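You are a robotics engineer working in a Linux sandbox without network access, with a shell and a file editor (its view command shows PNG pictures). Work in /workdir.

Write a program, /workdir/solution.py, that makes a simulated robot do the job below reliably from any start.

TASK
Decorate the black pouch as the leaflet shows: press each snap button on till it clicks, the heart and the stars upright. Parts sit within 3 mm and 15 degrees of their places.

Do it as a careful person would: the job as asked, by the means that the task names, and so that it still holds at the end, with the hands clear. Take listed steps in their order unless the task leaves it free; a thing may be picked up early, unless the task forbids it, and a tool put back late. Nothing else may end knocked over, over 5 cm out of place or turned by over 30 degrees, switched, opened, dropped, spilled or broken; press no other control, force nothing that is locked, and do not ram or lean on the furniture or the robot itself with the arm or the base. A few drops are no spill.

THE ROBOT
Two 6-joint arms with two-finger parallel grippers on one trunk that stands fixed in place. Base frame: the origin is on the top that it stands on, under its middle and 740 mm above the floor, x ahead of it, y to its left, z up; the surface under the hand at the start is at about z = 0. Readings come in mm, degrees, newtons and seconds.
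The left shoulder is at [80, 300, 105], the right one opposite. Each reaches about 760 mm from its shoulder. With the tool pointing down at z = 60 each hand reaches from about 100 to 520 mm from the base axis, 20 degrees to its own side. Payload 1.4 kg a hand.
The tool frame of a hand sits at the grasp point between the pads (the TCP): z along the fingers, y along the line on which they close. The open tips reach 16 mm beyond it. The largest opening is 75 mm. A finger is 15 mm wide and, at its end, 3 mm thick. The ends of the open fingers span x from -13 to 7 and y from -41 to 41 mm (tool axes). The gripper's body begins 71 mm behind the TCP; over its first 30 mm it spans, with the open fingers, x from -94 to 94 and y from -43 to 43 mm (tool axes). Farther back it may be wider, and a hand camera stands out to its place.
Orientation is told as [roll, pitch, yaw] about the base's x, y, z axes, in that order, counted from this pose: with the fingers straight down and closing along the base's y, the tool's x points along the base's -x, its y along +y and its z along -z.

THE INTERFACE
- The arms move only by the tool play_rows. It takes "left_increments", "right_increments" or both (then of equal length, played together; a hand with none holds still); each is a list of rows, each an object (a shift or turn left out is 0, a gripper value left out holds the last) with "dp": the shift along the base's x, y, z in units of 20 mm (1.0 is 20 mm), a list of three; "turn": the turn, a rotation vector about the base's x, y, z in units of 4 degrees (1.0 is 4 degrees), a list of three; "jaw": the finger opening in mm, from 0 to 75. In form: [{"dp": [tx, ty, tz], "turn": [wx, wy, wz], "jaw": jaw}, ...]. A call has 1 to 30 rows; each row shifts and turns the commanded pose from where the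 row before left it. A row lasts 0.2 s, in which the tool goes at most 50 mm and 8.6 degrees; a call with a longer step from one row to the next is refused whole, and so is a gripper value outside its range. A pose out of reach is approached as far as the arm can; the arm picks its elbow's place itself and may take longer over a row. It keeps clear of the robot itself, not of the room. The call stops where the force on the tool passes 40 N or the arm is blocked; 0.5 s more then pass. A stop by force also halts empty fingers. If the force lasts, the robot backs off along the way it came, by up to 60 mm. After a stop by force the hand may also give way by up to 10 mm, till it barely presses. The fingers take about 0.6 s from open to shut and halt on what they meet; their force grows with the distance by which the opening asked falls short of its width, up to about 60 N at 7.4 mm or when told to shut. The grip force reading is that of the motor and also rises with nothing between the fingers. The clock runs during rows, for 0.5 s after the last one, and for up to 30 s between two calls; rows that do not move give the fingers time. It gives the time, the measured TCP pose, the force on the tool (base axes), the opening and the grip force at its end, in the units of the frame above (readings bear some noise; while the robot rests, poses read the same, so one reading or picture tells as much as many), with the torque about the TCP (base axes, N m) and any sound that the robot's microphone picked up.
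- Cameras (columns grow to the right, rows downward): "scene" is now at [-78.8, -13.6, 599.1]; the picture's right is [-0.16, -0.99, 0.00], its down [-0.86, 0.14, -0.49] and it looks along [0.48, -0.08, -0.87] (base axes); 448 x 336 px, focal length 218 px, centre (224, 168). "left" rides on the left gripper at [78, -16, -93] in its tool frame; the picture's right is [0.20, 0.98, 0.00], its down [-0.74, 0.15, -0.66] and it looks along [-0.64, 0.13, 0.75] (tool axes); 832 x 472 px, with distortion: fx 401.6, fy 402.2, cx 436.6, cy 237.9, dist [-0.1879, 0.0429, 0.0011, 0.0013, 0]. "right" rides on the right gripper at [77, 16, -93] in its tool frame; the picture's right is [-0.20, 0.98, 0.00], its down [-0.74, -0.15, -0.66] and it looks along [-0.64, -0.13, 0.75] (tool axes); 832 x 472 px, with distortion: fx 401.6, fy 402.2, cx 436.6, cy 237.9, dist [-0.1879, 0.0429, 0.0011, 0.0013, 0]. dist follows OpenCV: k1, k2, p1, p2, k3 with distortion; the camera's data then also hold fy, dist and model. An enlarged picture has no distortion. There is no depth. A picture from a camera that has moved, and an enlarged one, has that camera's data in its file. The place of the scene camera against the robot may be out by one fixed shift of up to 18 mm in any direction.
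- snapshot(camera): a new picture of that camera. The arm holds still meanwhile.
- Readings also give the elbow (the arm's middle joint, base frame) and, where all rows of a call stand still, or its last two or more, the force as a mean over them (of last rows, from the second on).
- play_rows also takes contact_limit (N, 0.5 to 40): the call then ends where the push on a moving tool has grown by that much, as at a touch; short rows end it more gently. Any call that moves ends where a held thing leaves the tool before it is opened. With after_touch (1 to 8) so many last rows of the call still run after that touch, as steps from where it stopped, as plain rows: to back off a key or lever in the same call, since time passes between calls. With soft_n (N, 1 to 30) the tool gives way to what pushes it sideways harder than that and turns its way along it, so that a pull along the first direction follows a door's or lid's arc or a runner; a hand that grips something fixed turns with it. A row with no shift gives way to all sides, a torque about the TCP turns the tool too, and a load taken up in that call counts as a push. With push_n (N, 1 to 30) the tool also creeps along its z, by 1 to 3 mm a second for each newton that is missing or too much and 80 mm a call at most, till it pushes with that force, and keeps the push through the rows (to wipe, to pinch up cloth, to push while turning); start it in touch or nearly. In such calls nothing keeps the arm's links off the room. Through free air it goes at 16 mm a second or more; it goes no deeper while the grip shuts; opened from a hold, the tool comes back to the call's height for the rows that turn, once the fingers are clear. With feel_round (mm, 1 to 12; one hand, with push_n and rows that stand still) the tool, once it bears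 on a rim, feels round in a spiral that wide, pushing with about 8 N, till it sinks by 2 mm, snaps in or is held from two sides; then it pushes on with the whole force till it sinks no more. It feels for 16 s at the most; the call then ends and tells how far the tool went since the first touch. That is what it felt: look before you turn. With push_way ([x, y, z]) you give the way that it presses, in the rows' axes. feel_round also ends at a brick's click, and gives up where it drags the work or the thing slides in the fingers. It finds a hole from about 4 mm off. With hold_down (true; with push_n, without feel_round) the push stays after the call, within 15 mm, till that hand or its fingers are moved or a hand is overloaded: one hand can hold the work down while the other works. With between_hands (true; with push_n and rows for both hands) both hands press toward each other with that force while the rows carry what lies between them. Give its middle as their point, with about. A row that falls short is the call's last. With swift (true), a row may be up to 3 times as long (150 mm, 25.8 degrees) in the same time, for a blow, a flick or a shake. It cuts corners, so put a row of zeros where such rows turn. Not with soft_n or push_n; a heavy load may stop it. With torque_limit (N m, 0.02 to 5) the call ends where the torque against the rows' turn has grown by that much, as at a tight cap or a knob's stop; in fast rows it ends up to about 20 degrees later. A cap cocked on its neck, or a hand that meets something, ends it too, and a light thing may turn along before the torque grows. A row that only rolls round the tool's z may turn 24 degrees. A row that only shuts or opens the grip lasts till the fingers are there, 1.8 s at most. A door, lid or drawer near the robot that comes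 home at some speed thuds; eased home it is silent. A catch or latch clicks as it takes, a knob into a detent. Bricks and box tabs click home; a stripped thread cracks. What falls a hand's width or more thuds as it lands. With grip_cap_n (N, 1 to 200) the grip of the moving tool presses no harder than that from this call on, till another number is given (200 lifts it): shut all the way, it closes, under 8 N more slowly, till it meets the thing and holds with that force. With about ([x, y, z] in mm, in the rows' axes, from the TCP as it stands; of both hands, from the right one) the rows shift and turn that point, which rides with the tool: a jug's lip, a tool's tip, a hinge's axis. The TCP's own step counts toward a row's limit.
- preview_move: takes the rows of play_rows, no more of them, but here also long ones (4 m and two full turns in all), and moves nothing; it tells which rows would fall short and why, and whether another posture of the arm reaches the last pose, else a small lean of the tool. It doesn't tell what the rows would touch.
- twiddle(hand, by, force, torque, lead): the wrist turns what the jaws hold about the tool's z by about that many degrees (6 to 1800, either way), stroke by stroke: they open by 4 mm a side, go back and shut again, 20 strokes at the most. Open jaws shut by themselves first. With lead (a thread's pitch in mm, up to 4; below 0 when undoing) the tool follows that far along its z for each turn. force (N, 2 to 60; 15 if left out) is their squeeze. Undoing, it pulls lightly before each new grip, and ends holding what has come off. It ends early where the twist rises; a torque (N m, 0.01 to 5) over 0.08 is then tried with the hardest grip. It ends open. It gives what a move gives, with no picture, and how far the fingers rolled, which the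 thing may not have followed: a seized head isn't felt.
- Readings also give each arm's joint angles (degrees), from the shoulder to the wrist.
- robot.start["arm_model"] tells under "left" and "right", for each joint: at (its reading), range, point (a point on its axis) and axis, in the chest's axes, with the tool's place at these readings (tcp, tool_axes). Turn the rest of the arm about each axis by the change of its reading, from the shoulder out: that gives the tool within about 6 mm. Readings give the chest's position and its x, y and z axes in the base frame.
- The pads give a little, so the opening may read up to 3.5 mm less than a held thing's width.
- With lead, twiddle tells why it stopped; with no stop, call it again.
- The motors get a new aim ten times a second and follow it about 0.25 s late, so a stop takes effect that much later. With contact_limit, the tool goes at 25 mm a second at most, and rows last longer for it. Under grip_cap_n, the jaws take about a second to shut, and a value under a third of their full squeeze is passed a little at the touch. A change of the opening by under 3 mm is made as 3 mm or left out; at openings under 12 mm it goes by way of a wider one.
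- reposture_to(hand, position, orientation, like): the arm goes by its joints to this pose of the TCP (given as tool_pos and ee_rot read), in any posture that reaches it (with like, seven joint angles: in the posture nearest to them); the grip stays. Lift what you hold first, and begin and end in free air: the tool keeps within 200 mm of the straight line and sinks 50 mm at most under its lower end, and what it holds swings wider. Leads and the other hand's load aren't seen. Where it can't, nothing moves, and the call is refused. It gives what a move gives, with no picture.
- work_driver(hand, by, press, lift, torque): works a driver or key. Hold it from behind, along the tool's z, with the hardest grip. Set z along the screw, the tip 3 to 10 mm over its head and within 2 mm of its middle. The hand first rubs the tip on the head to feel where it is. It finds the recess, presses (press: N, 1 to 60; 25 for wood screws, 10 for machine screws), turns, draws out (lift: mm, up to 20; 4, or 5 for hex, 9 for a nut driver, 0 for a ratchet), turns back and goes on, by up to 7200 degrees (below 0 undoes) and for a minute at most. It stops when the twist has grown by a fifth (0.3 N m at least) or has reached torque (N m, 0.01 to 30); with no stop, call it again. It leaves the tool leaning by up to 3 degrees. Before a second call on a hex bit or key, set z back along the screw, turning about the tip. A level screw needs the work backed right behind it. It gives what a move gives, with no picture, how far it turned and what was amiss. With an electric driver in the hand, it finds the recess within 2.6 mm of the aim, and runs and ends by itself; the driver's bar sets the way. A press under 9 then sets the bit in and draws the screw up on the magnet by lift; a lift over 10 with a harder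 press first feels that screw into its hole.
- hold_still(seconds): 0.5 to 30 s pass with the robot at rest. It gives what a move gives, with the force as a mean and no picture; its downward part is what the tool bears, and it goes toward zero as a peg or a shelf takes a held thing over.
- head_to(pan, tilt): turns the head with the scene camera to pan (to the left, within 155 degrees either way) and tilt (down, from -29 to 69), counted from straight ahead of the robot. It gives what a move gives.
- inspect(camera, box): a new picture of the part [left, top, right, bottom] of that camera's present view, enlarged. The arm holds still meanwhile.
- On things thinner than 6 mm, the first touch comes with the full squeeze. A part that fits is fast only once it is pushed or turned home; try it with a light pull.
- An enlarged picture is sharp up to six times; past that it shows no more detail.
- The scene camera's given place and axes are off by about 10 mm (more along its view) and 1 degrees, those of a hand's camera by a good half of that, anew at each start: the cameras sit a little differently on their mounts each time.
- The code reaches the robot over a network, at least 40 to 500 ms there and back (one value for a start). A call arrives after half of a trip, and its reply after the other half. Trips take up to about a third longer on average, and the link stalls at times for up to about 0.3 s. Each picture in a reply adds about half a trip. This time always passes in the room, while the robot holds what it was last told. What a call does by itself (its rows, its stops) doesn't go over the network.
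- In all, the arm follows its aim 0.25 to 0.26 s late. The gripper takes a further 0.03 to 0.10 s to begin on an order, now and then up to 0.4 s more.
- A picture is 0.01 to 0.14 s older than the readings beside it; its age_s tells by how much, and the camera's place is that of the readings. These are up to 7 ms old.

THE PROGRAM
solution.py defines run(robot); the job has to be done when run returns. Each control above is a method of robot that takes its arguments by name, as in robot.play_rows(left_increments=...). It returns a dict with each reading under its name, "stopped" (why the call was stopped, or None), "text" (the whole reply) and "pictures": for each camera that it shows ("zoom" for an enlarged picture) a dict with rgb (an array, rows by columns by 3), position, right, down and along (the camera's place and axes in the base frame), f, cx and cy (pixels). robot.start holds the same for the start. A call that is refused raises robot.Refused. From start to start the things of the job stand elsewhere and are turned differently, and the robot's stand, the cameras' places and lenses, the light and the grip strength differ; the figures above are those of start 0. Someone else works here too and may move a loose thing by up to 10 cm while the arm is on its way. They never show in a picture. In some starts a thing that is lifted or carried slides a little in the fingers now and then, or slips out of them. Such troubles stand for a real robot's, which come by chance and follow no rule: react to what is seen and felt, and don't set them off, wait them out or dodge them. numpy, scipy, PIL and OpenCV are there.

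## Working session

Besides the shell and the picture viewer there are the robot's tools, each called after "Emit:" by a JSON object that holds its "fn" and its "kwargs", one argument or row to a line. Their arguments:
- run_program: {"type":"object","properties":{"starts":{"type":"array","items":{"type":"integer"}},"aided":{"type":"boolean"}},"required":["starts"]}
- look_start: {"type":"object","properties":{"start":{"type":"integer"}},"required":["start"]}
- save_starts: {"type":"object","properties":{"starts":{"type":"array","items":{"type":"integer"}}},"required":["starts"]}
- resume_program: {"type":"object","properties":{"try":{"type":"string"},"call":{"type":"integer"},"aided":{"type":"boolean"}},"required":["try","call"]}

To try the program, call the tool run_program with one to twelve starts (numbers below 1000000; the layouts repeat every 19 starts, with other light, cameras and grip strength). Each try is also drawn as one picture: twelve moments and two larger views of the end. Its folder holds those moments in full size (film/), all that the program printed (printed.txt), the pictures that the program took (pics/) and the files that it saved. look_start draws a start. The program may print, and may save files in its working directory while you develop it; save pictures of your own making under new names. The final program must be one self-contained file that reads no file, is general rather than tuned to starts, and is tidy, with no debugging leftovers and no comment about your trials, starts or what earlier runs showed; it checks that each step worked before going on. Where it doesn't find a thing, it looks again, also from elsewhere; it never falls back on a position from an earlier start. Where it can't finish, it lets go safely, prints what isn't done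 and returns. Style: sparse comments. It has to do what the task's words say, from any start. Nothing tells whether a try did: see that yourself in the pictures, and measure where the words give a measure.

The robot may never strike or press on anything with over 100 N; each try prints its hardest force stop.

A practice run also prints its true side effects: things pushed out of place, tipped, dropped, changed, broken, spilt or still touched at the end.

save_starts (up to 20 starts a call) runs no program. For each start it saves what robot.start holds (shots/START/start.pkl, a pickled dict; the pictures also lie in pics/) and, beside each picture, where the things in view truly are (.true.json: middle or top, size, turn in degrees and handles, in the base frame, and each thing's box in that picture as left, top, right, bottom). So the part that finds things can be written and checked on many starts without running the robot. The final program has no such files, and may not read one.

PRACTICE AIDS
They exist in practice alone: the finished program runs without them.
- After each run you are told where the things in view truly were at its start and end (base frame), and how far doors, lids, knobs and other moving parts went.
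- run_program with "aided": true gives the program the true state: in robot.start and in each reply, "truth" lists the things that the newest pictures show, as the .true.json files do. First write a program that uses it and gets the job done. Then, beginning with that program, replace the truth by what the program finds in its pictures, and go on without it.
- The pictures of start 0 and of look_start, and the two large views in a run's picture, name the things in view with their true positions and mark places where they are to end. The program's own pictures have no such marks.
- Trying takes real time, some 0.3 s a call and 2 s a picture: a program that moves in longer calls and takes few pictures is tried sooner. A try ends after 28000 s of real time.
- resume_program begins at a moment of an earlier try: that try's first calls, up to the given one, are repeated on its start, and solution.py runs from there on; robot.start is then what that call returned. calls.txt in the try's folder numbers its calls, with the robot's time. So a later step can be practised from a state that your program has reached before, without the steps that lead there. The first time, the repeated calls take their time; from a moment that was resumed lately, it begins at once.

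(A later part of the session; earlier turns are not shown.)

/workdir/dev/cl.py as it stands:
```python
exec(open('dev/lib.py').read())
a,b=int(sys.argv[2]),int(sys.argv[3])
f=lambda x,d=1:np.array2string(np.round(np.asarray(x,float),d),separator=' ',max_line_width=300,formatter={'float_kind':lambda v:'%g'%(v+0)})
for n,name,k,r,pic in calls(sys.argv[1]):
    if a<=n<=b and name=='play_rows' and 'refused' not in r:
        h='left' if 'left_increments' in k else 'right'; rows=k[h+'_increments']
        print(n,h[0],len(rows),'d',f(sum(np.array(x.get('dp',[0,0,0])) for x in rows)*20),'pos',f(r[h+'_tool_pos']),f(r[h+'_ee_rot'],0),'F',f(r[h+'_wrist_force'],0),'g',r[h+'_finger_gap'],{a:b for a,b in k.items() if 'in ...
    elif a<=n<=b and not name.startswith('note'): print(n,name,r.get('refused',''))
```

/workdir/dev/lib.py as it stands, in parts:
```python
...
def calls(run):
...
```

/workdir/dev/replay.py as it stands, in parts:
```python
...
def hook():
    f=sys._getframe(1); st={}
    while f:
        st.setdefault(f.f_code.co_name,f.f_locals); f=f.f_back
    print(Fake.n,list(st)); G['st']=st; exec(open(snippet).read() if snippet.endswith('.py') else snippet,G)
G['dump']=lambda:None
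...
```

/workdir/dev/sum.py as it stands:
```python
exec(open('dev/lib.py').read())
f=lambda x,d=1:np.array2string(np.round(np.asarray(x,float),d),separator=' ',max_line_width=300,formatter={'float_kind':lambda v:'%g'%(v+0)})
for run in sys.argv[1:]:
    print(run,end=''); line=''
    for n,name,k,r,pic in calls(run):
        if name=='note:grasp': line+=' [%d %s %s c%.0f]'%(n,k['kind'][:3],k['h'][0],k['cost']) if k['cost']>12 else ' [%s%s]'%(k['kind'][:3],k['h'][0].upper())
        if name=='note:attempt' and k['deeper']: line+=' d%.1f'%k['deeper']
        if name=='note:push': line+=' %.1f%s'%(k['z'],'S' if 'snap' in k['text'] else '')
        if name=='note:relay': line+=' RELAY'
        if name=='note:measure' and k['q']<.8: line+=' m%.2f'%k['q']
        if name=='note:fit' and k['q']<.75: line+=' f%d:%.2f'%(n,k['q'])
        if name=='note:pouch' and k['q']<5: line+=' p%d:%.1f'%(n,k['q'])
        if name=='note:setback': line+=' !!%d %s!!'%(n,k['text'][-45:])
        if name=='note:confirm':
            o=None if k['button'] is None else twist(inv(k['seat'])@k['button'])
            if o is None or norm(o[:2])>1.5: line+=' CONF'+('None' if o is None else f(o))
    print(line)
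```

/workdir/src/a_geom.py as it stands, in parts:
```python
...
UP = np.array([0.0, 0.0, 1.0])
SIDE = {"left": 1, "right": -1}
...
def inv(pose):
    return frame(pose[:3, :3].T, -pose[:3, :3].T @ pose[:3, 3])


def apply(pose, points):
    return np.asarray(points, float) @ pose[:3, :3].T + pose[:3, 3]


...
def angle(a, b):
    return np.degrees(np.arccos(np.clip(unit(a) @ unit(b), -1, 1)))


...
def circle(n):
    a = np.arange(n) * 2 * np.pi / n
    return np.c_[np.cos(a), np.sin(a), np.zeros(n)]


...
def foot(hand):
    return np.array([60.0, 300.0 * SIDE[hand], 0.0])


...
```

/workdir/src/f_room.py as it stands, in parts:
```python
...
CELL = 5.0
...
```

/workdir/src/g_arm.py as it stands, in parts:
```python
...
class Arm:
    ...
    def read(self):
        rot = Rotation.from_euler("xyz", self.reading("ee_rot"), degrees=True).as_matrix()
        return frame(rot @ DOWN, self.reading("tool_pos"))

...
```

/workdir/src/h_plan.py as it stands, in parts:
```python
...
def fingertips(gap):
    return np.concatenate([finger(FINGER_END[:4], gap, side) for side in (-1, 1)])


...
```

```bash
cd /workdir && python dev/sum.py runs/028_start6 runs/028_start16 runs/028_start26 | cut -c1-1500; python dev/rep.py runs/028_start6 30 110 | cut -c1-170
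```

```text
runs/028_start6 [36 hea r c23] -3.3 -9.6 d-0.6 -3.9 -7.3 [staL] -3.7S [staL] -4.6S [173 red l c81] !!177 the left arm fell short of a pose!! [182 red l c90] -5.7S [oraL] -4.8S [yelL] -3.2S [greL] [greL] -3.7S [teaL] p325:4.3 RELAY [teaL] p355:4.9 -2.6S p366:4.8 [bluL] -5.0S [purL] -5.4S
runs/028_start16 [heaR] -4.4S [staR] -4.2S [staR] -3.2S CONF[-3.7 2.1 19.2 -1.2 -179.3 -0.4] [redL] -4.7S [oraR] RELAY [oraR] -5.2S [yelR] -1.3 -2.1 d-0.8 -0.4 -1.5 d-1.1 -1.3 -6.6S [greR] -4.9S [teaR] [teaR] f380:0.73 -5.3 -14.4 RELAY [teaR] -5.5S [bluR] -3.0S [purR] [purR] -6.2S
runs/028_start26 [35 hea r c27] RELAY [heaR] RELAY [heaL] [heaL] RELAY [heaL] -4.5S m0.44 m0.41 m0.43 m0.80 [171 sta l c48] f186:0.68 RELAY f189:0.59 !!189 the star button has slipped!! [199 sta r c59] [205 sta l c59] [211 sta r c59] !!217 the star button isn't where it was!! [220 sta l c59] [226 sta r c59] [232 sta l c59] !!238 the star button isn't where it was!! [244 sta r c66] f247:0.71 !!247 the star button doesn't lie as it did!! [251 sta r c69] RELAY [284 sta l c16] [290 sta l c14] -4.2S m0.44 m0.45 [staL] -4.7S [redL] -4.5S [oraL] -3.6S [yelL] -3.2S [greR] -6.5S [teaL] !!532 ); the commanded pose is now the measured one!! [teaL] -5.8S [bluR] -2.9 -8.2S [purL] -5.1S
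31 pouch r 10.4 [337.5 87.4 -0.3 -0.2 0.3 -95.7]
33 pouch r 12.0 [336.2 88.1 1.6 -0.1 0.2 -95.6]
36 measure r heart 0.93 ('[458.5 -142.3 -2.7]', 15)
36 grasp r 22.7 tilt 0 q [22 30 90 44 -1 -3]
42 fit 0.94 d [0.7 0.6 -1.3] [-0.6 -1.9 -1] at [-4.3 0.4 29.1] gap 40.1
46 fit 0.93 d [0.3 -0.5 1.1] [1.5 1.4 1.3] at [-4 -0.3 13.9] gap 40.1
51 fit 0.94 d [0.3 0.5 -0.2] [0.2 0.6 0.2] at [-3.8 0.6 12.3] gap 40.1
53 shut [0.5 0.6 -0.2] 26.4
55 fit 0.9 d [-1.7 0.9 -0.1] [-5.2 -0.2 1.1] at [-5.6 0.2 11.7] gap 26.4
61 pouch r 9.2 [336.5 90.4 1.1 0.5 0.2 -95.6]
62 fit 0.84 d [-2.2 -1 2.5] [1.9 -1.2 0.2] at [-7.6 -0.6 14.2] gap 26.4
62 attempt 0.0
65 aimed [-0.22 -0.88 -0.86]
66 push 14 -3.3 [0 2 11] 
67 push 24 -9.6 [-3 -1 18] 
69 pouch r 7.0 [335.5 91.4 -0.3 0.2 0.3 -95.4]
70 fit 0.98 d [-2 1 -6.7] [2.3 -33.2 -7.2] at [-5.5 0.4 8.7] gap 25.8
70 touch [0.1 2.7 -0.5 -30.2 4.1 5.7] -0.6
76 pouch r 7.3 [336.8 90.8 1.9 0.5 0 -95.5]
77 fit 0.98 d [0 0.1 -0.2] [-0.3 -0.9 -0.1] at [-5.5 0.5 8.6] gap 25.8
77 touch [-0.4 1.8 7.2 -31.8 4.1 5.6] 9.1
80 pouch r 6.2 [336 91.2 3.6 1 0.1 -95.4]
81 fit 0.98 d [0.4 0.2 -0.5] [-0.5 -0.2 -0.3] at [-5.1 0.6 8.1] gap 25.8
81 attempt -0.6
86 aimed [0.25 0.97 -0.19]
87 push 14 -3.9 [-5 -2 8] 
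88 push 24 -7.3 [-8 -3 15] 
90 pouch r 7.5 [344.2 93.5 0.4 0 0.7 -95.8]
91 fit 1.0 d [0 -0.1 0.1] [1.8 -2.1 0] at [-4.9 0.7 8.3] gap 25.6
91 touch [-0.8 1.4 -3.3 6.1 3.1 -3.3] -3.4
98 pouch r 7.2 [341.9 92.1 2.9 0.4 0.1 -95.7]
99 fit 1.0 d [0.1 0 -0.1] [0 0.2 0] at [-4.8 0.7 8.2] gap 25.6
99 touch [3.9 0.6 2.8 4.9 1.3 -3.7] 2.9
101 snapped 0
104 pouch r 7.7 [340.1 90.8 2.5 0.3 0.3 -95.7]
105 fit 0.86 d [0.9 -1.1 0.4] [26.5 0.8 -21.8] at [-0.7 -0.3 12] gap 33.6
105 confirm heart [-1 1 0.4 4.9 3.5 33.8]
```

```bash
cd /workdir && cat dev/lib.py | head -30; cat > dev/tmp.py <<'E'
exec(open('dev/lib.py').read())
for n,name,k,r,pic in calls('runs/028_start6'):
    if n in (66,67,68) and name=='play_rows': print(n,{a:b for a,b in k.items() if 'incr' not in a}, r['text'][:700]); print([x for x in r if not x.startswith(('left','right'))])
E
python dev/tmp.py; python dev/cl.py runs/028_start6 63 104
```

```text
import pickle,glob,sys,time,json
for f in sorted(glob.glob('src/[a-w]_*.py')): exec(open(f).read())
np.set_printoptions(precision=2, suppress=True, linewidth=200)
def read_pose(r,h): return frame(Rotation.from_euler('xyz',r[h+'_ee_rot'],degrees=True).as_matrix()@DOWN,r[h+'_tool_pos'])
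def notes(run,tag):
    L=pickle.load(open(run+'/log.pkl','rb')); pics=[]
    for n,k,r in L:
        if r.get('pictures') and n!='start': pics.append(list(r['pictures'].values())[0])
        if n=='note:'+tag: yield k,pics[-3:]
def overlay(v,pts,size=320,centre=None,half=None,text=''):
    px=v.project(pts); c=(px.max(0)+px.min(0))/2 if centre is None else centre; half=half or np.ptp(px,axis=0).max()*.65
    s=size/2/half; M=np.array([[s,0,size/2-s*c[0]],[0,s,size/2-s*c[1]]])
    im=cv2.warpAffine(v.rgb[...,::-1].astype(np.uint8),M,(size,size),flags=cv2.INTER_LINEAR)
    for a in px*s+M[:,2]: cv2.circle(im,tuple((a*16).round().astype(int).tolist()),14,(0,255,0) if 'star' in text or 'red' in text or 'heart' in text else (0,0,255),-1,cv2.LINE_AA,4)
    cv2.putText(im,text,(2,12),0,.42,(255,255,255),3); cv2.putText(im,text,(2,12),0,.42,(0,0,0),1); return im
def sheet(ims,cols,out='pics/a.png'):
    ims=list(ims)+[np.zeros_like(ims[0])]*(-len(ims)%cols)
    cv2.imwrite(out,np.vstack([np.hstack(ims[i:i+cols]) for i in range(0,len(ims),cols)]))
def truth_of(s):
    "all things known for a layout, from the saved starts and survey runs"
    out=[]
    def add(ts):
        for t in ts:
            if not any(o['name']==t['name'] and norm(np.array(o['centre'])-t['centre'])<8 for o in out): out.append(t)
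    for f in glob.glob(f'shots/{s%19}/pics/*.true.json'): add(json.load(open(f))['things'])
    for f in glob.glob(f'runs/01[789]_start{s%19}/log.pkl'):
        for n,k,r in pickle.load(open(f,'rb')): add(r.get('truth') or [])
    return out
def calls(run):
    "yield (n, name, args, reply, last picture)"
66 {'push_n': 14, 'push_way': [0, 0, -1]} time: 116.4
left_tool_pos: [-55.7, 436.6, 127.0]
left_ee_rot: [0.1, 1.8, 130.9]
left_wrist_force: [-0.1, -0.6, 0.1]
left_mean force: [-0.29, 0.4, 0.0]
left_wrist_torque: [0.03, 0.01, -0.01]
left_finger_gap: 75.0
left_gripper_force: 0.0
left_joint angles: [-130.3, -9.1, 0.0, 112.8, 78.1, 90.1, 0.7]
left_elbow: [74.2, 283.1, 365.8]
right_tool_pos: [356.7, 85.6, 40.1]
right_ee_rot: [-5.9, -0.1, 169.8]
right_wrist_force: [0.3, 2.1, 10.8]
right_mean force: [0.72, 2.33, 9.12]
right_wrist_torque: [-0.06, 0.14, 0.03]
right_finger_gap: 26.2
right_gripper_force: 52.9
right_joint angles: [56.4, 41.2, 0.0, 68.1, 65.3, 87.6, -113.3]
right_elbow: [167.0, -138.1, 303.9]
right joints allow a turn about the 
['stopped', 'text', 'time', 'chest position', 'chest axes', 'head pan, tilt', 'truth', 'pictures', 'wall']
67 {'push_n': 24, 'push_way': [0, 0, -1]} time: 118.7
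left_tool_pos: [-55.7, 436.6, 127.0]
left_ee_rot: [0.1, 1.8, 130.9]
left_wrist_force: [-0.5, 1.3, -0.1]
left_mean force: [-0.29, 0.19, 0.16]
left_wrist_torque: [0.05, -0.01, -0.01]
left_finger_gap: 75.0
left_gripper_force: 0.0
left_joint angles: [-130.3, -9.1, 0.0, 112.8, 78.1, 90.1, 0.7]
left_elbow: [74.2, 283.1, 365.8]
right_tool_pos: [359.0, 85.9, 33.8]
right_ee_rot: [-6.9, 1.3, 169.8]
right_wrist_force: [-2.9, -0.6, 17.5]
right_mean force: [-2.06, -0.27, 16.5]
right_wrist_torque: [-0.15, 0.2, 0.04]
right_finger_gap: 25.8
right_gripper_force: 53.1
right_joint angles: [56.5, 40.4, 0.0, 71.2, 61.6, 88.4, -113.3]
right_elbow: [166.1, -140.9, 305.8]
right joints allow a turn about
['stopped', 'text', 'time', 'chest position', 'chest axes', 'head pan, tilt', 'truth', 'pictures', 'wall']
68 {'push_n': 1, 'push_way': [0, 0, -1]} time: 121.4
left_tool_pos: [-55.7, 436.6, 127.0]
left_ee_rot: [0.1, 1.8, 131.0]
left_wrist_force: [-0.2, 0.7, -0.1]
left_mean force: [-0.21, 0.48, -0.12]
left_wrist_torque: [0.02, 0.03, -0.03]
left_finger_gap: 75.0
left_gripper_force: 0.0
left_joint angles: [-130.3, -9.1, 0.0, 112.8, 78.1, 90.1, 0.7]
left_elbow: [74.2, 283.1, 365.8]
right_tool_pos: [360.0, 86.5, 35.5]
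right_ee_rot: [-6.7, 1.2, 169.8]
right_wrist_force: [-3.7, -2.7, 5.6]
right_mean force: [-3.48, -3.81, 7.33]
right_wrist_torque: [-0.15, 0.0, -0.09]
right_finger_gap: 25.8
right_gripper_force: 52.9
right_joint angles: [56.4, 40.8, 0.0, 70.3, 62.3, 88.4, -113.3]
right_elbow: [166.0, -139.7, 305.0]
right joints allow a turn about
['stopped', 'text', 'time', 'chest position', 'chest axes', 'head pan, tilt', 'truth', 'pictures', 'wall']
63 r 6 d [1.5 0.3 -14.4] pos [355.7 83.6 46.5] [-5 -1 168] F [0 0 0] g 26.4    
64 r 1 d [0.2 1.1 0.1] pos [356.2 85.1 45] [-5 -1 169] F [0 1 0] g 26.4    
65 r 1 d [0.1 0.4 0] pos [356.2 85.5 44.3] [-5 -1 170] F [0 -1 0] g 26.4    
66 r 8 d [0 0 0] pos [356.7 85.6 40.1] [-6 0 170] F [0 2 11] g 26.2 {'push_n': 14, 'push_way': [0, 0, -1]}   
67 r 8 d [0 0 0] pos [359 85.9 33.8] [-7 1 170] F [-3 -1 18] g 25.8 {'push_n': 24, 'push_way': [0, 0, -1]}   
68 r 10 d [0 0 0] pos [360 86.5 35.5] [-7 1 170] F [-4 -3 6] g 25.8 {'push_n': 1, 'push_way': [0, 0, -1]}   
69 snapshot 
70 inspect 
71 r 1 d [0 0 0] pos [360.3 86.8 35.5] [-7 1 170] F [-4 -4 6] g 25.8    
72 r 2 d [-0.1 -0.1 12] pos [360.3 86.5 36.1] [-6 1 170] F [-2 -2 4] g 25.8    
73 r 2 d [-0.1 0.2 11.4] pos [359 85.5 37.3] [-6 0 170] F [-1 -1 0] g 25.8    
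74 r 2 d [1.2 1.2 10.2] pos [358 85 39.7] [-6 0 170] F [-1 -1 0] g 25.8    
75 r 2 d [2.2 1.7 7.8] pos [360.4 86.3 45.2] [-7 1 170] F [0 0 -2] g 25.8    
76 snapshot 
77 inspect 
78 r 12 d [-11.1 -0.2 9.4] pos [348.8 89.3 64.2] [-7 33 158] F [0 0 1] g 25.8    
79 r 6 d [0.5 -3.2 -9.6] pos [349.6 85.8 52.9] [-6 32 158] F [0 0 0] g 25.8    
80 snapshot 
81 inspect 
82 r 6 d [-1 1.4 -13.1] pos [347.1 87.6 40.5] [-8 33 157] F [0 0 0] g 25.8    
83 r 7 d [1.5 -0.4 -0.7] pos [349 87.2 39.5] [-8 32 158] F [0 0 0] g 25.8    
84 r 1 d [0 -0.1 0] pos [348.9 87.2 39.5] [-8 32 158] F [0 1 -1] g 25.8    
85 r 1 d [0 -0.1 0] pos [348.7 86.3 38] [-8 32 158] F [0 1 0] g 25.8    
86 r 1 d [0 -0.1 0] pos [348.4 86.2 37.5] [-8 32 157] F [0 1 1] g 25.8    
87 r 8 d [0 0 0] pos [348.7 86.2 33.2] [-9 35 157] F [-5 -2 8] g 25.8 {'push_n': 14, 'push_way': [0, 0, -1]}   
88 r 8 d [0 0 0] pos [355.7 90.1 29.4] [-12 40 154] F [-8 -3 15] g 25.6 {'push_n': 24, 'push_way': [0, 0, -1]}   
89 r 10 d [0 0 0] pos [356.5 89.9 31.6] [-12 39 154] F [-4 -1 7] g 25.6 {'push_n': 1, 'push_way': [0, 0, -1]}   
90 snapshot 
91 inspect 
92 r 1 d [0 0 0] pos [356.5 89.9 31.2] [-12 39 154] F [-3 0 8] g 25.6    
93 r 2 d [0 -0.1 12] pos [356.7 90 32.3] [-11 38 154] F [-2 0 5] g 25.6    
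94 r 2 d [-0.2 -0.2 10.9] pos [356.8 89.9 33.4] [-11 37 155] F [0 1 4] g 25.6    
95 r 2 d [-0.3 -0.1 9.8] pos [355.7 90.4 35] [-11 37 155] F [1 2 1] g 25.6    
96 r 2 d [0.8 -0.6 8.2] pos [353.7 89.1 35.7] [-11 37 155] F [1 2 0] g 25.6    
97 r 2 d [2.8 0.7 7.5] pos [352.9 84.2 40.2] [-9 39 156] F [0 -2 0] g 25.6    
98 snapshot 
99 inspect 
100 r 10 d [0 0 0] pos [354.2 86.5 31.6] [-12 42 154] F [-4 -3 16] g 25.6 {'push_n': 24, 'push_way': [0, 0, -1]}   
101 r 10 d [0 0 0] pos [354.5 86.5 32.9] [-12 42 154] F [-3 -3 7] g 25.6 {'push_n': 1, 'push_way': [0, 0, -1]}   
102 r 2 d [0 0 0] pos [355.9 90.2 33.4] [-13 41 154] F [-3 -3 7] g 33.6    
103 r 3 d [-14.1 1.9 14.2] pos [346.3 87.8 33.8] [-12 41 154] F [1 -2 2] g 33.6    
104 snapshot 
```

```bash
cd /workdir && python dev/sum.py runs/028_start{8,9,15,21,31,34,35,36} | cut -c1-700; python dev/cl.py runs/028_start26 519 534; cat dev/t41.py
```

```text
runs/028_start8 [heaL] RELAY [heaL] -4.1S [staR] -4.3S [staR] RELAY [staR] -4.2S [redL] -4.3S [oraR] -4.7S [yelL] [yelL] -4.2S [greR] -6.2S [teaL] -5.4S [bluL] -4.2S [393 pur l c12] p413:4.5 -3.5S p421:4.8
runs/028_start9 [heaR] -4.5S [staR] -4.3S m0.71 [staL] -4.2S [redL] -5.1S [oraR] RELAY [oraL] [oraL] -5.7S [yelL] -5.3S [greL] -5.9S [teaL] -5.7S [bluR] -4.0S [purL] -2.9S
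runs/028_start15 [heaR] -4.5S m0.46 m0.46 m0.42 m0.40 [staL] -4.4S [119 sta l c39] RELAY m0.58 m0.39 m0.44 m0.42 m0.58 m0.41 m0.44 m0.66 m0.46 [staL] !!237 the fingers don't get round the star button!! m0.60 m0.39 m0.46 m0.45 m0.57 m0.44 m0.63 m0.38 m0.45 m0.45 m0.74 [staR] [staR] !!330 the fingers don't get round the star button!! [staR] RELAY [staR] -3.9S [redL] -3.5S [oraR] -4.6S [yelL] RELAY [yelL] -4.6S [greL] [greL] -4.8S [teaL] -3.4S [bluR] [bluR] -5.4S [purL] -4.6S
runs/028_start21 m0.00 [28 hea l c24] f43:0.70 RELAY [heaL] RELAY [heaL] -4.6S [staL] [staL] -4.1S [staL] -4.5S [redL] -4.7S [oraL] [oraL] -3.4S [yelL] -4.9S [greL] -5.0S [teaL] -3.9S [bluL] -2.8S [purL] -5.0S
runs/028_start31 [heaR] RELAY [heaR] -4.4S m0.45 [staL] -4.3S [135 sta l c17] -4.3S CONF[-0.8 1.3 4.3 -1.5 0.7 -1.2] [redL] -4.9S [oraR] -4.2S [yelL] -3.4S [greL] -5.1S [320 tea l c17] -2.2 -4.3 d-0.8 -2.5S [bluL] -2.1S [purL] -2.4S
runs/028_start34 [heaR] -4.3S m0.44 [staL] [staL] RELAY [staL] -3.2S [staL] -4.1S [redL] -4.9S [oraR] -3.9S [yelL] -2.4S [greL] -5.1S [teaL] p326:4.6 -3.6S [bluR] [bluR] RELAY [bluR] -3.5S [purL] -5.2S
runs/028_start35 [heaR] -4.1S [staR] !!87 the fingers don't get round the star button!! [staR] RELAY [staR] -4.9S [staR] -4.6S [redL] -5.0S [oraR] -4.7S [yelR] -5.0S [greR] -5.2S [teaR] [teaR] -3.2 -11.5S CONF[-0.9 1.6 -1.4 -1.9 -1.1 0] [bluR] -5.0S [purR] [purR] -5.2S
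runs/028_start36 [heaR] -4.4S [staL] -6.5S [staR] -3.5 -5.6 RELAY [staR] -4.8S [redR] -4.3S [oraR] -5.1S [yelR] -5.7S [greR] RELAY [greR] RELAY [greR] -5.4S [teaR] -4.1S [bluR] -4.2S [purR] [435 pur r c13] !!441 the right arm fell short of a pose!! [448 pur l c14] -3.2S
519 l 6 d [0.9 -2.1 -25.6] pos [440.2 343.1 33.2] [-6 -24 -13] F [1 0 0] g 32.7    
520 l 2 d [-0.9 -0.1 -4.2] pos [438.8 342.5 27.8] [-6 -23 -13] F [0 0 0] g 32.7    
521 inspect 
522 l 3 d [6.9 -1.3 -14.3] pos [445.5 342.1 14.1] [-5 -25 -13] F [1 0 1] g 32.7    
523 l 2 d [1.3 -1.2 -2.8] pos [446.6 340.8 12.2] [-5 -25 -13] F [-2 1 2] g 32.7    
524 l 2 d [0.2 0.1 -0.9] pos [447.5 341.1 11.9] [-6 -25 -12] F [-1 0 1] g 32.7    
525 l 2 d [-0.7 -0.2 -0.6] pos [447.6 340.5 12.3] [-6 -25 -12] F [0 0 3] g 32.7    
526 l 2 d [-0.8 0.4 -1] pos [447.6 340.8 12.3] [-6 -25 -13] F [0 0 2] g 32.7    
527 l 2 d [-0.8 0.1 -1] pos [447.4 341.4 12.1] [-6 -25 -13] F [0 1 4] g 32.7    
528 inspect 
529 l 1 d [-0.1 -0.2 0] pos [447.3 341.7 12.2] [-6 -25 -12] F [0 0 3] g 32.7    
530 l 1 d [-0.1 -0.2 0] pos [447.4 341.3 12.1] [-6 -25 -13] F [-1 0 3] g 32.7    
531 l 1 d [-0.1 -0.2 0] pos [447.3 341 12.1] [-6 -25 -12] F [0 2 3] g 32.7    
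532 l 2 d [0 0 0] pos [447.5 341.2 13.4] [-6 -26 -12] F [-1 -1 0] g 18.5  stopped in row 1 (left hand): the force on the tool passed i  
533 l 2 d [0 0 0] pos [447.5 341.3 13.4] [-6 -26 -12] F [0 -1 0] g 18.5    
534 l 3 d [-9.1 2.5 17.6] pos [437.9 343.8 27.2] [-6 -25 -12] F [0 0 -2] g 18.5    
exec(open('dev/lib.py').read())
import os
f=lambda x,d=1:np.array2string(np.round(np.asarray(x,float),d),separator=' ',max_line_width=300,formatter={'float_kind':lambda v:'%g'%(v+0)})
tot=0; att=[]
for run in sorted(glob.glob(sys.argv[1])):
    if not os.path.exists(run+'/log.pkl'): continue
    last=None; holding=False; cur=None
    for n,name,k,r,pic in calls(run):
        if name=='play_rows':
            h='left' if 'left_increments' in k else 'right'; R=r
            if 'left the tool' in str(r.get('stopped')): print(run,n,'DROP')
        if name=='note:shut': holding=True; last=None
        if name in('note:push','note:confirm','note:setback','note:measure'): 
            last=None; holding&=name=='note:push' and 'snap' not in k['text']
        if name=='note:fit' and holding:
            H=inv(k['fingers'][0])@k['pose']; kind=k['kind']; q=k['q']
            if last is not None:
                tot+=1; d=apply(H,(0,0,8))-apply(last[0],(0,0,8)); a=angle(H[:3,2],last[0][:3,2])
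                if norm(d)>2 or a>6: print(run,n,k['kind'],f(d),round(a),'q',round(last[1],2),round(k['q'],2),'gap',last[2],k['fingers'][1])
            last=H,k['q'],k['fingers'][1]; Hh=H
        if name=='note:attempt': cur=[run[5:8]+'s'+run[14:],n,kind,round(norm((np.array(R[h+'_tool_pos'])-foot(h))[:2])),round(angle(Hh[:3,2],-UP)),round(q,2),[]]; att.append(cur)
        if name=='note:aimed': cur.append(k['miss'][:3,3].round(1).tolist())
        if name=='note:push': cur[6].append('%.1f/%.0f%s'%(k['z'],k['F'][2],'S' if 'snap' in k['text'] else ''))
        if name=='note:touch' and len(cur)<9: cur.append(twist(k['stud']).round(1).tolist()+[round(k['deeper'],1)])
print(tot,len(att))
for a in att:
    if a[6] and 'S' not in a[6][0]: print(*a)
for lo,hi in((0,300),(300,350),(350,400),(400,440),(440,470),(470,600)):
    s=[a for a in att if lo<=a[3]<hi and a[6]]; print(lo,hi,len(s),sum('S' not in a[6][0] for a in s))
```

```bash
cd /workdir && cat > dev/tmp.py <<'E'
exec(open('dev/lib.py').read())
for run in sorted(glob.glob('runs/02[2-8]_*')):
  try:
    for n,name,k,r,pic in calls(run):
        if name=='play_rows' and r.get('stopped'): print(run,n,r['stopped'][:260])
  except Exception as e: print(run,e)
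E
python dev/tmp.py; ls runs/028_start26; python dev/rep.py runs/028_start26 515 534; python dev/cl.py runs/028_start35 72 88;  python dev/rep.py runs/028_start35 72 88
```

```text
runs/023_start16 [Errno 2] No such file or directory: 'runs/023_start16/log.pkl'
runs/024_start16 [Errno 2] No such file or directory: 'runs/024_start16/log.pkl'
runs/025_start16 [Errno 2] No such file or directory: 'runs/025_start16/log.pkl'
runs/026_start16 [Errno 2] No such file or directory: 'runs/026_start16/log.pkl'
runs/027_start6 [Errno 2] No such file or directory: 'runs/027_start6/log.pkl'
runs/028_start25 53 stopped in row 11 (right hand): the held thing left the tool; the commanded pose is now the measured one
runs/028_start26 532 stopped in row 1 (left hand): the force on the tool passed its limit at 40 N (the readings are from after the stop); the commanded pose is now the measured one
calls.txt
film
film.png
log.pkl
pics
printed.txt
solution.py
517 measure l teal 0.89 ('[459 349.5 -1.7]', 1)
517 grasp l 7.6 tilt 27 q [10 18 109 28 -12 -25]
521 fit 1.0 d [0.1 0.1 0.1] [-0.3 -1.6 0.1] at [1.8 0.8 31.6] gap 32.7
528 fit 0.92 d [-0.3 0.6 0.5] [-0.2 -0.2 0.1] at [3.1 -0.2 14.7] gap 32.7
532 STOP stopped in row 1 (left hand): the force on the tool passed its limit at 40 N (the readings are from after the stop); the commanded pose is now the measured one
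532 setback 7 the left arm stopped: stopped in row 1 (left hand): the force on the tool passed its limit at 40 N (the readings are from after the stop); the commanded pose is now the measured one
72 r 2 d [0.3 1.2 1] pos [420.4 27.8 19.9] [4 -26 18] F [-1 0 0] g 39.8    
73 inspect 
74 r 2 d [-3.7 0 3.2] pos [417.7 27.3 22.3] [3 -25 18] F [-1 -2 0] g 39.8    
75 r 2 d [0.1 0.9 -1.5] pos [417.7 27.3 22.3] [3 -25 18] F [0 1 0] g 39.8    
76 r 2 d [0.1 0.9 -1.5] pos [416.3 29.2 22.5] [3 -25 18] F [-1 -1 0] g 39.8    
77 r 2 d [1.5 -1 -1.7] pos [418.3 29.2 21.2] [3 -25 18] F [-1 0 0] g 39.8    
78 r 2 d [-0.5 -1 -0.4] pos [419 29.3 20.4] [3 -25 18] F [0 0 1] g 39.8    
79 r 2 d [-1.2 -1.1 0.4] pos [418 28.1 17.6] [3 -24 18] F [1 2 1] g 39.8    
80 inspect 
81 r 2 d [-0.4 -1.6 5.3] pos [416.1 26.5 21.9] [3 -24 18] F [-2 -2 -2] g 39.8    
82 r 2 d [2.5 0.4 -1.3] pos [417.7 26.8 22.8] [3 -25 18] F [-1 0 0] g 39.8    
83 r 2 d [0.9 0.1 -2.2] pos [418.4 27.8 22.5] [3 -25 18] F [-1 0 1] g 39.8    
84 r 2 d [0.2 -0.9 -1.9] pos [419.9 26.9 21.2] [3 -25 17] F [0 0 0] g 39.8    
85 r 2 d [-1.3 0 -0.6] pos [419.5 26.8 20.7] [3 -24 18] F [0 0 1] g 39.8    
86 r 2 d [-0.9 0.1 -0.1] pos [418.8 26.1 18.2] [3 -24 18] F [1 1 0] g 39.8    
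87 inspect 
88 r 3 d [-8.2 -3.2 17.9] pos [412.2 22.4 33.7] [3 -24 18] F [1 1 0] g 39.8    
73 fit 1.0 d [1.2 0.8 -2.4] [0.6 0.7 0.1] at [0.4 1.3 12.2] gap 39.8
80 fit 1.0 d [-0.1 -1.6 0.3] [0.3 0.3 0.4] at [-2.9 -1.4 11.3] gap 39.8
87 fit 1.0 d [0.1 0.7 -0.1] [-0.1 -0.1 -0.2] at [-2.5 1.6 11.8] gap 39.8
87 setback 1 the fingers don't get round the star button
```

```bash
cd /workdir && python dev/rep.py runs/028_start25 30 2000 measure,grasp,setback,relay | cut -c1-120 | head -60; cat dev/x1.py
```

```text
36 measure r heart 0.95 ('[469.8 -162.3 -4.4]', 11)
36 grasp r 25.0 tilt 0 q [18 36 82 51 1 -1]
53 STOP stopped in row 11 (right hand): the held thing left the tool; the commanded pose is now the measured one
53 setback 0 the right arm stopped: stopped in row 11 (right hand): the held thing left the tool; the commanded pose is 
61 measure l heart 0.0 False
71 measure l heart 0.0 False
85 measure l heart 0.0 False
90 measure l heart 0.0 False
103 measure l heart 0.0 False
119 measure l heart 0.0 False
136 measure l heart 0.0 False
139 measure l heart 0.0 False
143 measure r heart 0.54 ('[515.6 -699.4 3.9]', 21)
151 measure l heart 0.0 False
151 setback 0 no loose heart button is to be seen
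161 measure l heart 0.0 False
175 measure l heart 0.0 False
180 measure l heart 0.0 False
187 measure l heart 0.0 False
203 measure l heart 0.0 False
216 measure l heart 0.0 False
225 measure l heart 0.0 False
228 measure l heart 0.0 False
236 measure r heart 0.84 ('[414.5 -160.8 4.5]', 81)
236 setback 0 no hand can get at the heart button
249 measure l heart 0.0 False
263 measure l heart 0.0 False
268 measure l heart 0.0 False
281 measure l heart 0.0 False
297 measure l heart 0.0 False
310 measure l heart 0.0 False
319 measure l heart 0.0 False
322 measure l heart 0.0 False
331 setback 0 no loose heart button is to be seen
341 measure l heart 0.0 False
355 measure l heart 0.0 False
360 measure l heart 0.0 False
367 measure l heart 0.0 False
383 measure l heart 0.0 False
396 measure l heart 0.0 False
405 measure l heart 0.0 False
408 measure l heart 0.0 False
418 measure r heart 0.78 ('[418.3 -165.6 7.6]', 82)
418 setback 0 no hand can get at the heart button
434 measure l heart 0.0 False
448 measure l heart 0.0 False
453 measure l heart 0.0 False
461 measure l heart 0.0 False
477 measure l heart 0.0 False
490 measure l heart 0.0 False
493 measure l heart 0.0 False
496 measure l heart 0.0 False
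508 measure l heart 0.0 False
514 setback 0 no loose heart button is to be seen
524 measure l heart 0.0 False
538 measure l heart 0.0 False
543 measure l heart 0.0 False
550 measure l heart 0.0 False
566 measure l heart 0.0 False
579 measure l heart 0.0 False
def run(robot):
    st=robot.start
    def read(r): return frame(Rotation.from_euler('xyz',r['right_ee_rot'],degrees=True).as_matrix()@DOWN,r['right_tool_pos'])
    def go(a,b): return robot.play_rows(right_increments=[{"dp":((b[:3,3]-a[:3,3])/20).tolist(),"turn":(turn_of(b@inv(a))/4).tolist()}])
    ims=[]
    def pic(t):
        p=robot.inspect(camera="right",box=[340,150,530,258])["pictures"]["zoom"]; im=np.ascontiguousarray(np.asarray(p["rgb"])[...,::-1]).astype(np.uint8)
        cv2.putText(im,t,(5,25),0,.9,(0,0,255),2); ims.append(cv2.resize(im,(624,354)))
    P0=read(st); goal=P0@frame(None,SHIFT); r=st
    for k in range(8):
        P=read(r); miss=(inv(P)@goal)[:3,3]
        if (np.abs(miss)<(1,.2,.8)).all(): break
        r=go(P,goal)
    print(k,(inv(P0)@read(r))[:3,3].round(2),r['right_wrist_force']); pic('aimed')
    r=robot.play_rows(right_increments=[{"jaw":0},{}]); print(r["right_finger_gap"],(inv(P0)@read(r))[:3,3].round(2)); pic("gap %.1f"%r["right_finger_gap"])
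    cv2.imwrite("seq.png",np.hstack(ims))
```

```bash
cd /workdir && cat > dev/s_map.py <<'E'
job=st['run']['job'] if 'job' in st['run'] else st['decorate']['self']
R=job.room
im=np.zeros((*R.mat.shape,3),np.uint8); im[R.seen]=(60,60,60); im[R.pale]=(200,200,200); im[R.mat]=(200,120,60); im[R.dark]=(10,10,10)
im[R.table&~ndimage.binary_erosion(R.table)]=(0,255,0)
px=lambda p:tuple(np.rint((np.asarray(p)[:2]-R.cells[0,0,:2])/CELL).astype(int).tolist())
for h in SIDE: cv2.circle(im,px(foot(h)),6,(0,0,255),-1)
for t in [t for e in L for t in (e[2].get('truth') or [])]:
    cv2.circle(im,px(t['centre']),2,(0,255,255) if 'button' in t['name'] else (255,0,255),-1)
import os
cv2.imwrite('pics/map%s.png'%os.environ['K'],cv2.resize(np.ascontiguousarray(im.transpose(1,0,2)[::-1,::-1]),None,fx=1.3,fy=1.3))
print(R.cells[R.table].min(0),R.cells[R.table].max(0))
E
for k in 25 36 15; do K=$k python dev/replay.py runs/028_start$k dev/s_map.py 30 | tail -1; done; python -c "
import cv2,numpy as np
cv2.imwrite('pics/a.png',np.hstack([cv2.imread('pics/map%s.png'%k) for k in (25,36,15)]))"
```

```text
setbacks [(0, 'le "<string>", line 7, in <module>\nNameError: name \'L\' is not defined\n'), (0, "     ^^^^^^^^^^^^^^^^^^\nAssertionError: (31, 'play_rows', 'snapshot')\n"), (0, "     ^^^^^^^^^^^^^^^^^^\nAssertionError: (33, 'play_rows', 'snapshot')\n"), (0, "     ^^^^^^^^^^^^^^^^^^\nAssertionError: (35, 'play_rows', 'snapshot')\n"), (0, "      ^^^^^^^^^^^^^^^^^^\nAssertionError: (36, 'play_rows', 'inspect')\n"), (0, "      ^^^^^^^^^^^^^^^^^^\nAssertionError: (39, 'head_to', 'play_rows')\n"), (0, "        ^^^^^^^^^^^^^^^^^^\nAssertionError: (40, 'head_to', 'inspect')\n"), (0, "      ^^^^^^^^^^^^^^^^^^\nAssertionError: (41, 'head_to', 'play_rows')\n"), (0, "      ^^^^^^^^^^^^^^^^^^\nAssertionError: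 (42, 'head_to', 'play_rows')\n"), (0, "      ^^^^^^^^^^^^^^^^^^\nAssertionError: (43, 'head_to', 'play_rows')\n"), (0, "      ^^^^^^^^^^^^^^^^^^\nAssertionError: (44, 'head_to', 'play_rows')\n"), (0, "      ^^^^^^^^^^^^^^^^^^\nAssertionError: (45, 'head_to', 'play_rows')\n")]
setbacks [(0, 'le "<string>", line 7, in <module>\nNameError: name \'L\' is not defined\n'), (0, "      ^^^^^^^^^^^^^^^^^^\nAssertionError: (33, 'play_rows', 'inspect')\n"), (0, "      ^^^^^^^^^^^^^^^^^^\nAssertionError: (38, 'play_rows', 'inspect')\n"), (0, "      ^^^^^^^^^^^^^^^^^^\nAssertionError: (42, 'head_to', 'play_rows')\n"), (0, "       ^^^^^^^^^^^^^^^^^^\nAssertionError: (43, 'head_to', 'snapshot')\n"), (0, "        ^^^^^^^^^^^^^^^^^^\nAssertionError: (44, 'head_to', 'inspect')\n"), (0, "      ^^^^^^^^^^^^^^^^^^\nAssertionError: (45, 'head_to', 'play_rows')\n"), (0, "      ^^^^^^^^^^^^^^^^^^\nAssertionError: (46, 'head_to', 'play_rows')\n"), (0, "      ^^^^^^^^^^^^^^^^^^\nAssertionError: (47, 'head_to', 'play_rows')\n"), (0, "      ^^^^^^^^^^^^^^^^^^\nAssertionError: (48, 'head_to', 'play_rows')\n"), (0, "      ^^^^^^^^^^^^^^^^^^\nAssertionError: (49, 'head_to', 'play_rows')\n"), (0, "      ^^^^^^^^^^^^^^^^^^\nAssertionError: (50, 'head_to', 'play_rows')\n")]
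setbacks [(0, 'le "<string>", line 7, in <module>\nNameError: name \'L\' is not defined\n'), (0, "     ^^^^^^^^^^^^^^^^^^\nAssertionError: (31, 'play_rows', 'snapshot')\n"), (0, "     ^^^^^^^^^^^^^^^^^^\nAssertionError: (33, 'play_rows', 'snapshot')\n"), (0, "     ^^^^^^^^^^^^^^^^^^\nAssertionError: (35, 'play_rows', 'snapshot')\n"), (0, "      ^^^^^^^^^^^^^^^^^^\nAssertionError: (36, 'play_rows', 'inspect')\n"), (0, "      ^^^^^^^^^^^^^^^^^^\nAssertionError: (38, 'head_to', 'play_rows')\n"), (0, "        ^^^^^^^^^^^^^^^^^^\nAssertionError: (39, 'head_to', 'inspect')\n"), (0, "      ^^^^^^^^^^^^^^^^^^\nAssertionError: (40, 'head_to', 'play_rows')\n"), (0, "      ^^^^^^^^^^^^^^^^^^\nAssertionError: (41, 'head_to', 'play_rows')\n"), (0, "        ^^^^^^^^^^^^^^^^^^\nAssertionError: (42, 'head_to', 'inspect')\n"), (0, "      ^^^^^^^^^^^^^^^^^^\nAssertionError: (43, 'head_to', 'play_rows')\n"), (0, "      ^^^^^^^^^^^^^^^^^^\nAssertionError: (44, 'head_to', 'play_rows')\n")][ WARN:0@0.010] global loadsave.cpp:275 findDecoder imread_('pics/map25.png'): can't open/read file: check file path/integrity
[ WARN:0@0.010] global loadsave.cpp:275 findDecoder imread_('pics/map36.png'): can't open/read file: check file path/integrity
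[ WARN:0@0.010] global loadsave.cpp:275 findDecoder imread_('pics/map15.png'): can't open/read file: check file path/integrity
Traceback (most recent call last):
  File "<string>", line 3, in <module>
    cv2.imwrite('pics/a.png',np.hstack([cv2.imread('pics/map%s.png'%k) for k in (25,36,15)]))
    ~~~~~~~~~~~^^^^^^^^^^^^^^^^^^^^^^^^^^^^^^^^^^^^^^^^^^^^^^^^^^^^^^^^^^^^^^^^^^^^^^^^^^^^^^
cv2.error: OpenCV(4.12.0) :-1: error: (-5:Bad argument) in function 'imwrite'
> Overload resolution failed:
>  - img data type = object is not supported
>  - Expected Ptr<cv::UMat> for argument 'img'
```

View /workdir/pics/a.png

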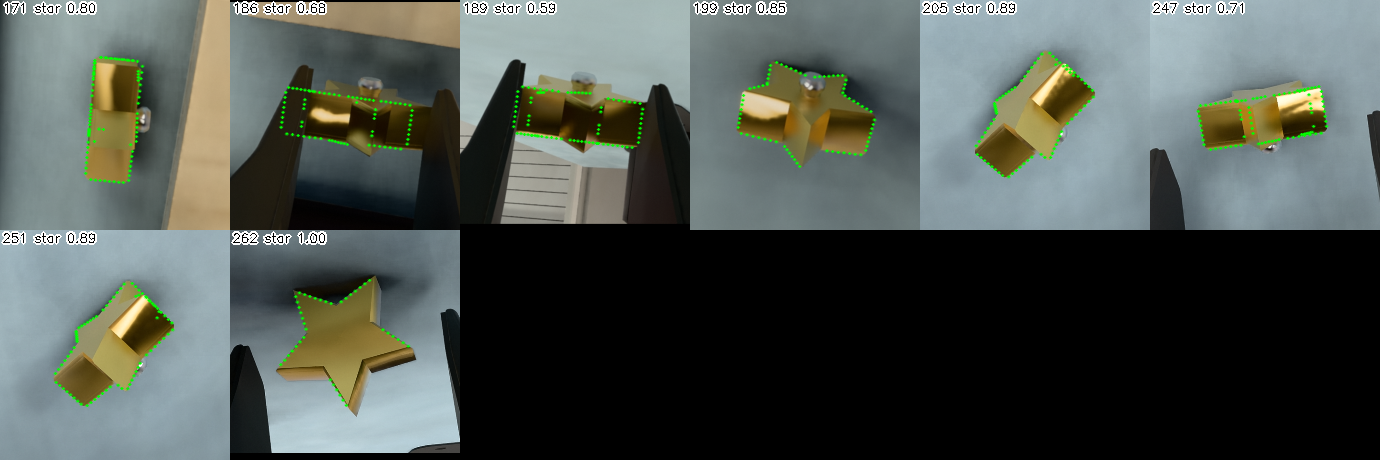

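```bash
cd /workdir && sed -i "s/G\['st'\]=st;/G['st']=st; G['L']=L; G['TROUBLES']=(G['Setback'],);/" dev/replay.py && for k in 25 36 15; do K=$k python dev/replay.py runs/028_start$k dev/s_map.py 30 2>&1 | tail -2 | cut -c1-200; done; python -c "
import cv2,numpy as np
cv2.imwrite('pics/a.png',np.hstack([cv2.imread('pics/map%s.png'%k) for k in (25,36,15)]))"
```

```text
[ -85. -520.    0.] [725. 700.   0.]
setbacks []
[-195. -695.    0.] [1010.  400.    0.]
setbacks []
[-120. -535.    0.] [685. 635.   0.]
setbacks []
```

View /workdir/pics/a.png

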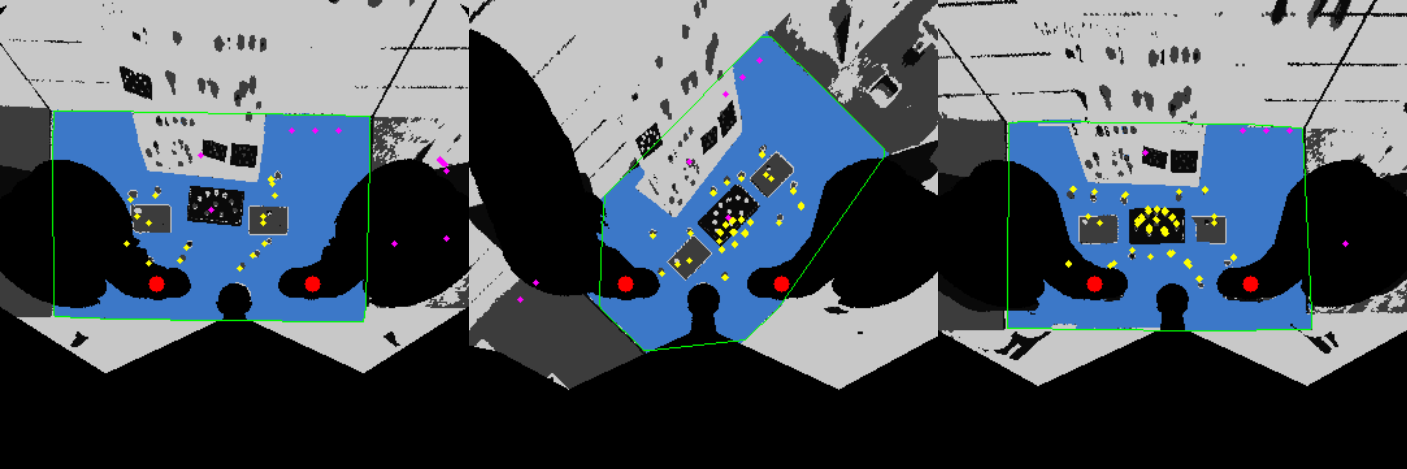

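```bash
cd /workdir && cat > dev/t42.py <<'E'
exec(open('dev/lib.py').read())
f=lambda x,d=1:np.array2string(np.round(np.asarray(x,float),d),separator=' ',max_line_width=300,formatter={'float_kind':lambda v:'%g'%(v+0)})
for run in sorted(glob.glob(sys.argv[1])):
    fits=[]; g=None
    for n,name,k,r,pic in calls(run):
        if name=='note:grasp': g=k; fits=[]; pushed=False
        if name=='note:push': pushed=True
        if name=='note:shut': fits=[(k['held'],k['gap'],0)]
        if name=='note:fit' and fits: fits.append((inv(k['fingers'][0])@k['pose'],k['fingers'][1],k['q']))
        if name=='note:relay' and g['cost']<22:
            print(run[5:],n,k['kind'],'c%.0f'%g['cost'],'pushed'*pushed,' | '.join('%s l%.0f low%.1f g%.1f q%.2f'%(f(apply(H,(0,0,7.5))),angle(H[:3,2],-UP),apply(inv(H),fingertips(gap))[:,2].min(),gap,q) for H,gap,q in fits))
E
python dev/t42.py 'runs/028*'
```

```text
028_start15 350 star c3  [-4.8 -0.4 8.7] l9 low-1.4 g25.4 q0.00 | [-4.8 0 9.7] l8 low-0.4 g25.4 q1.00
028_start15 489 yellow c2  [-0.6 -0.1 10.2] l1 low1.6 g18.6 q0.00 | [-1.8 0.3 11.7] l1 low3.1 g18.6 q0.97 | [-0.1 -0.4 8.9] l3 low-0.1 g18.6 q0.97
028_start16 198 orange c4  [2.7 -0.3 10] l9 low0.7 g18.5 q0.00 | [1.1 -0.1 8.7] l9 low-0.5 g18.5 q0.89
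028_start16 408 teal c8 pushed [3.1 0.3 14.3] l27 low4.2 g18.5 q0.00 | [2.6 -0.2 13.4] l26 low2.6 g18.5 q0.73 | [-0.4 -1.7 19.7] l32 low5.9 g18.5 q0.89 | [-1.3 -2.2 21.8] l35 low6.8 g18.5 q0.80 | [3.5 0 7.5] l37 low-1.7 g18.5 q0.77 | [-1.2 -1.2 16.7] l46 low2.0 g18.5 q1.00 | [-0.4 -0.5 15.7] l46 low1.9 g18.5 q0.94
028_start21 65 heart c3  [7.7 -0.1 10.3] l10 low2.1 g26.0 q0.00 | [7.5 -0.5 8.5] l11 low-2.5 g26.0 q0.95
028_start26 84 heart c7  [-5.4 2.7 9.2] l16 low0.8 g26.4 q0.00 | [-3.7 0.7 6.6] l16 low-4.2 g26.4 q0.92
028_start26 120 heart c3  [8.3 -0.1 11.5] l9 low3.3 g26.1 q0.00 | [9.2 -0.7 8.9] l15 low-2.6 g26.1 q0.95
028_start31 49 heart c3  [6.5 -0.1 10.1] l9 low1.6 g26.3 q0.00 | [6.8 0.2 9.2] l9 low-0.0 g26.3 q0.97
028_start34 100 star c9  [3.1 0 11.6] l27 low0.5 g25.5 q0.00 | [3.1 0 11.7] l26 low0.1 g25.5 q1.00 | [5.2 -1.1 8.4] l27 low-6.1 g25.5 q0.90
028_start34 371 blue c2  [1.9 1.1 10.8] l0 low2.3 g18.6 q0.00 | [0.3 -0.4 11.5] l5 low2.0 g18.6 q0.94 | [1.2 -0.2 10.3] l4 low1.1 g18.6 q0.98 | [2.2 0.3 8.4] l2 low-0.4 g18.6 q0.95
028_start35 111 star c9  [-5.7 0.3 9.7] l19 low1.9 g25.7 q0.00 | [-4.2 0.5 7.7] l19 low-0.7 g25.7 q0.98
028_start36 136 star c2 pushed [-3.8 -0.4 11.1] l0 low2.6 g26.0 q0.00 | [-3.7 0.2 11.2] l9 low0.2 g26.0 q1.00 | [-3.6 0.1 11] l9 low0.0 g25.8 q1.00 | [-4 0.6 9.8] l4 low0.6 g25.1 q0.98 | [-3.8 0.6 9.6] l5 low0.3 g25.1 q1.00 | [-3.8 0.6 9.6] l6 low-0.0 g25.1 q1.00
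028_start36 294 green c4  [0.6 1.1 10.4] l9 low1.3 g18.6 q0.00 | [0.5 0.1 7.8] l10 low-1.8 g18.6 q1.00
028_start36 319 green c1  [0.8 0.3 10] l0 low1.6 g18.6 q0.00 | [-0.7 -0.2 9.3] l5 low-0.2 g18.6 q0.97
028_start6 326 teal c4  [0.4 -0.5 10.5] l9 low1.5 g18.4 q0.00 | [0.3 0 10.6] l9 low1.3 g18.4 q1.00 | [1.1 -0.2 9.1] l10 low-0.2 g18.4 q0.87
028_start8 37 heart c3  [7.5 -0.6 10.3] l10 low2.0 g25.9 q0.00 | [8.1 -0.2 9] l10 low-0.8 g25.9 q0.97
028_start8 147 star c5  [5.8 -0.1 10.2] l10 low0.1 g25.9 q0.00 | [6.1 0.3 8.3] l11 low-3.4 g25.9 q1.00
028_start9 195 orange c5  [0 0.4 11.2] l18 low0.9 g18.5 q0.00 | [-0.3 0 10.9] l17 low0.4 g18.5 q1.00 | [0.4 0.3 10] l18 low-0.2 g18.7 q1.00
```

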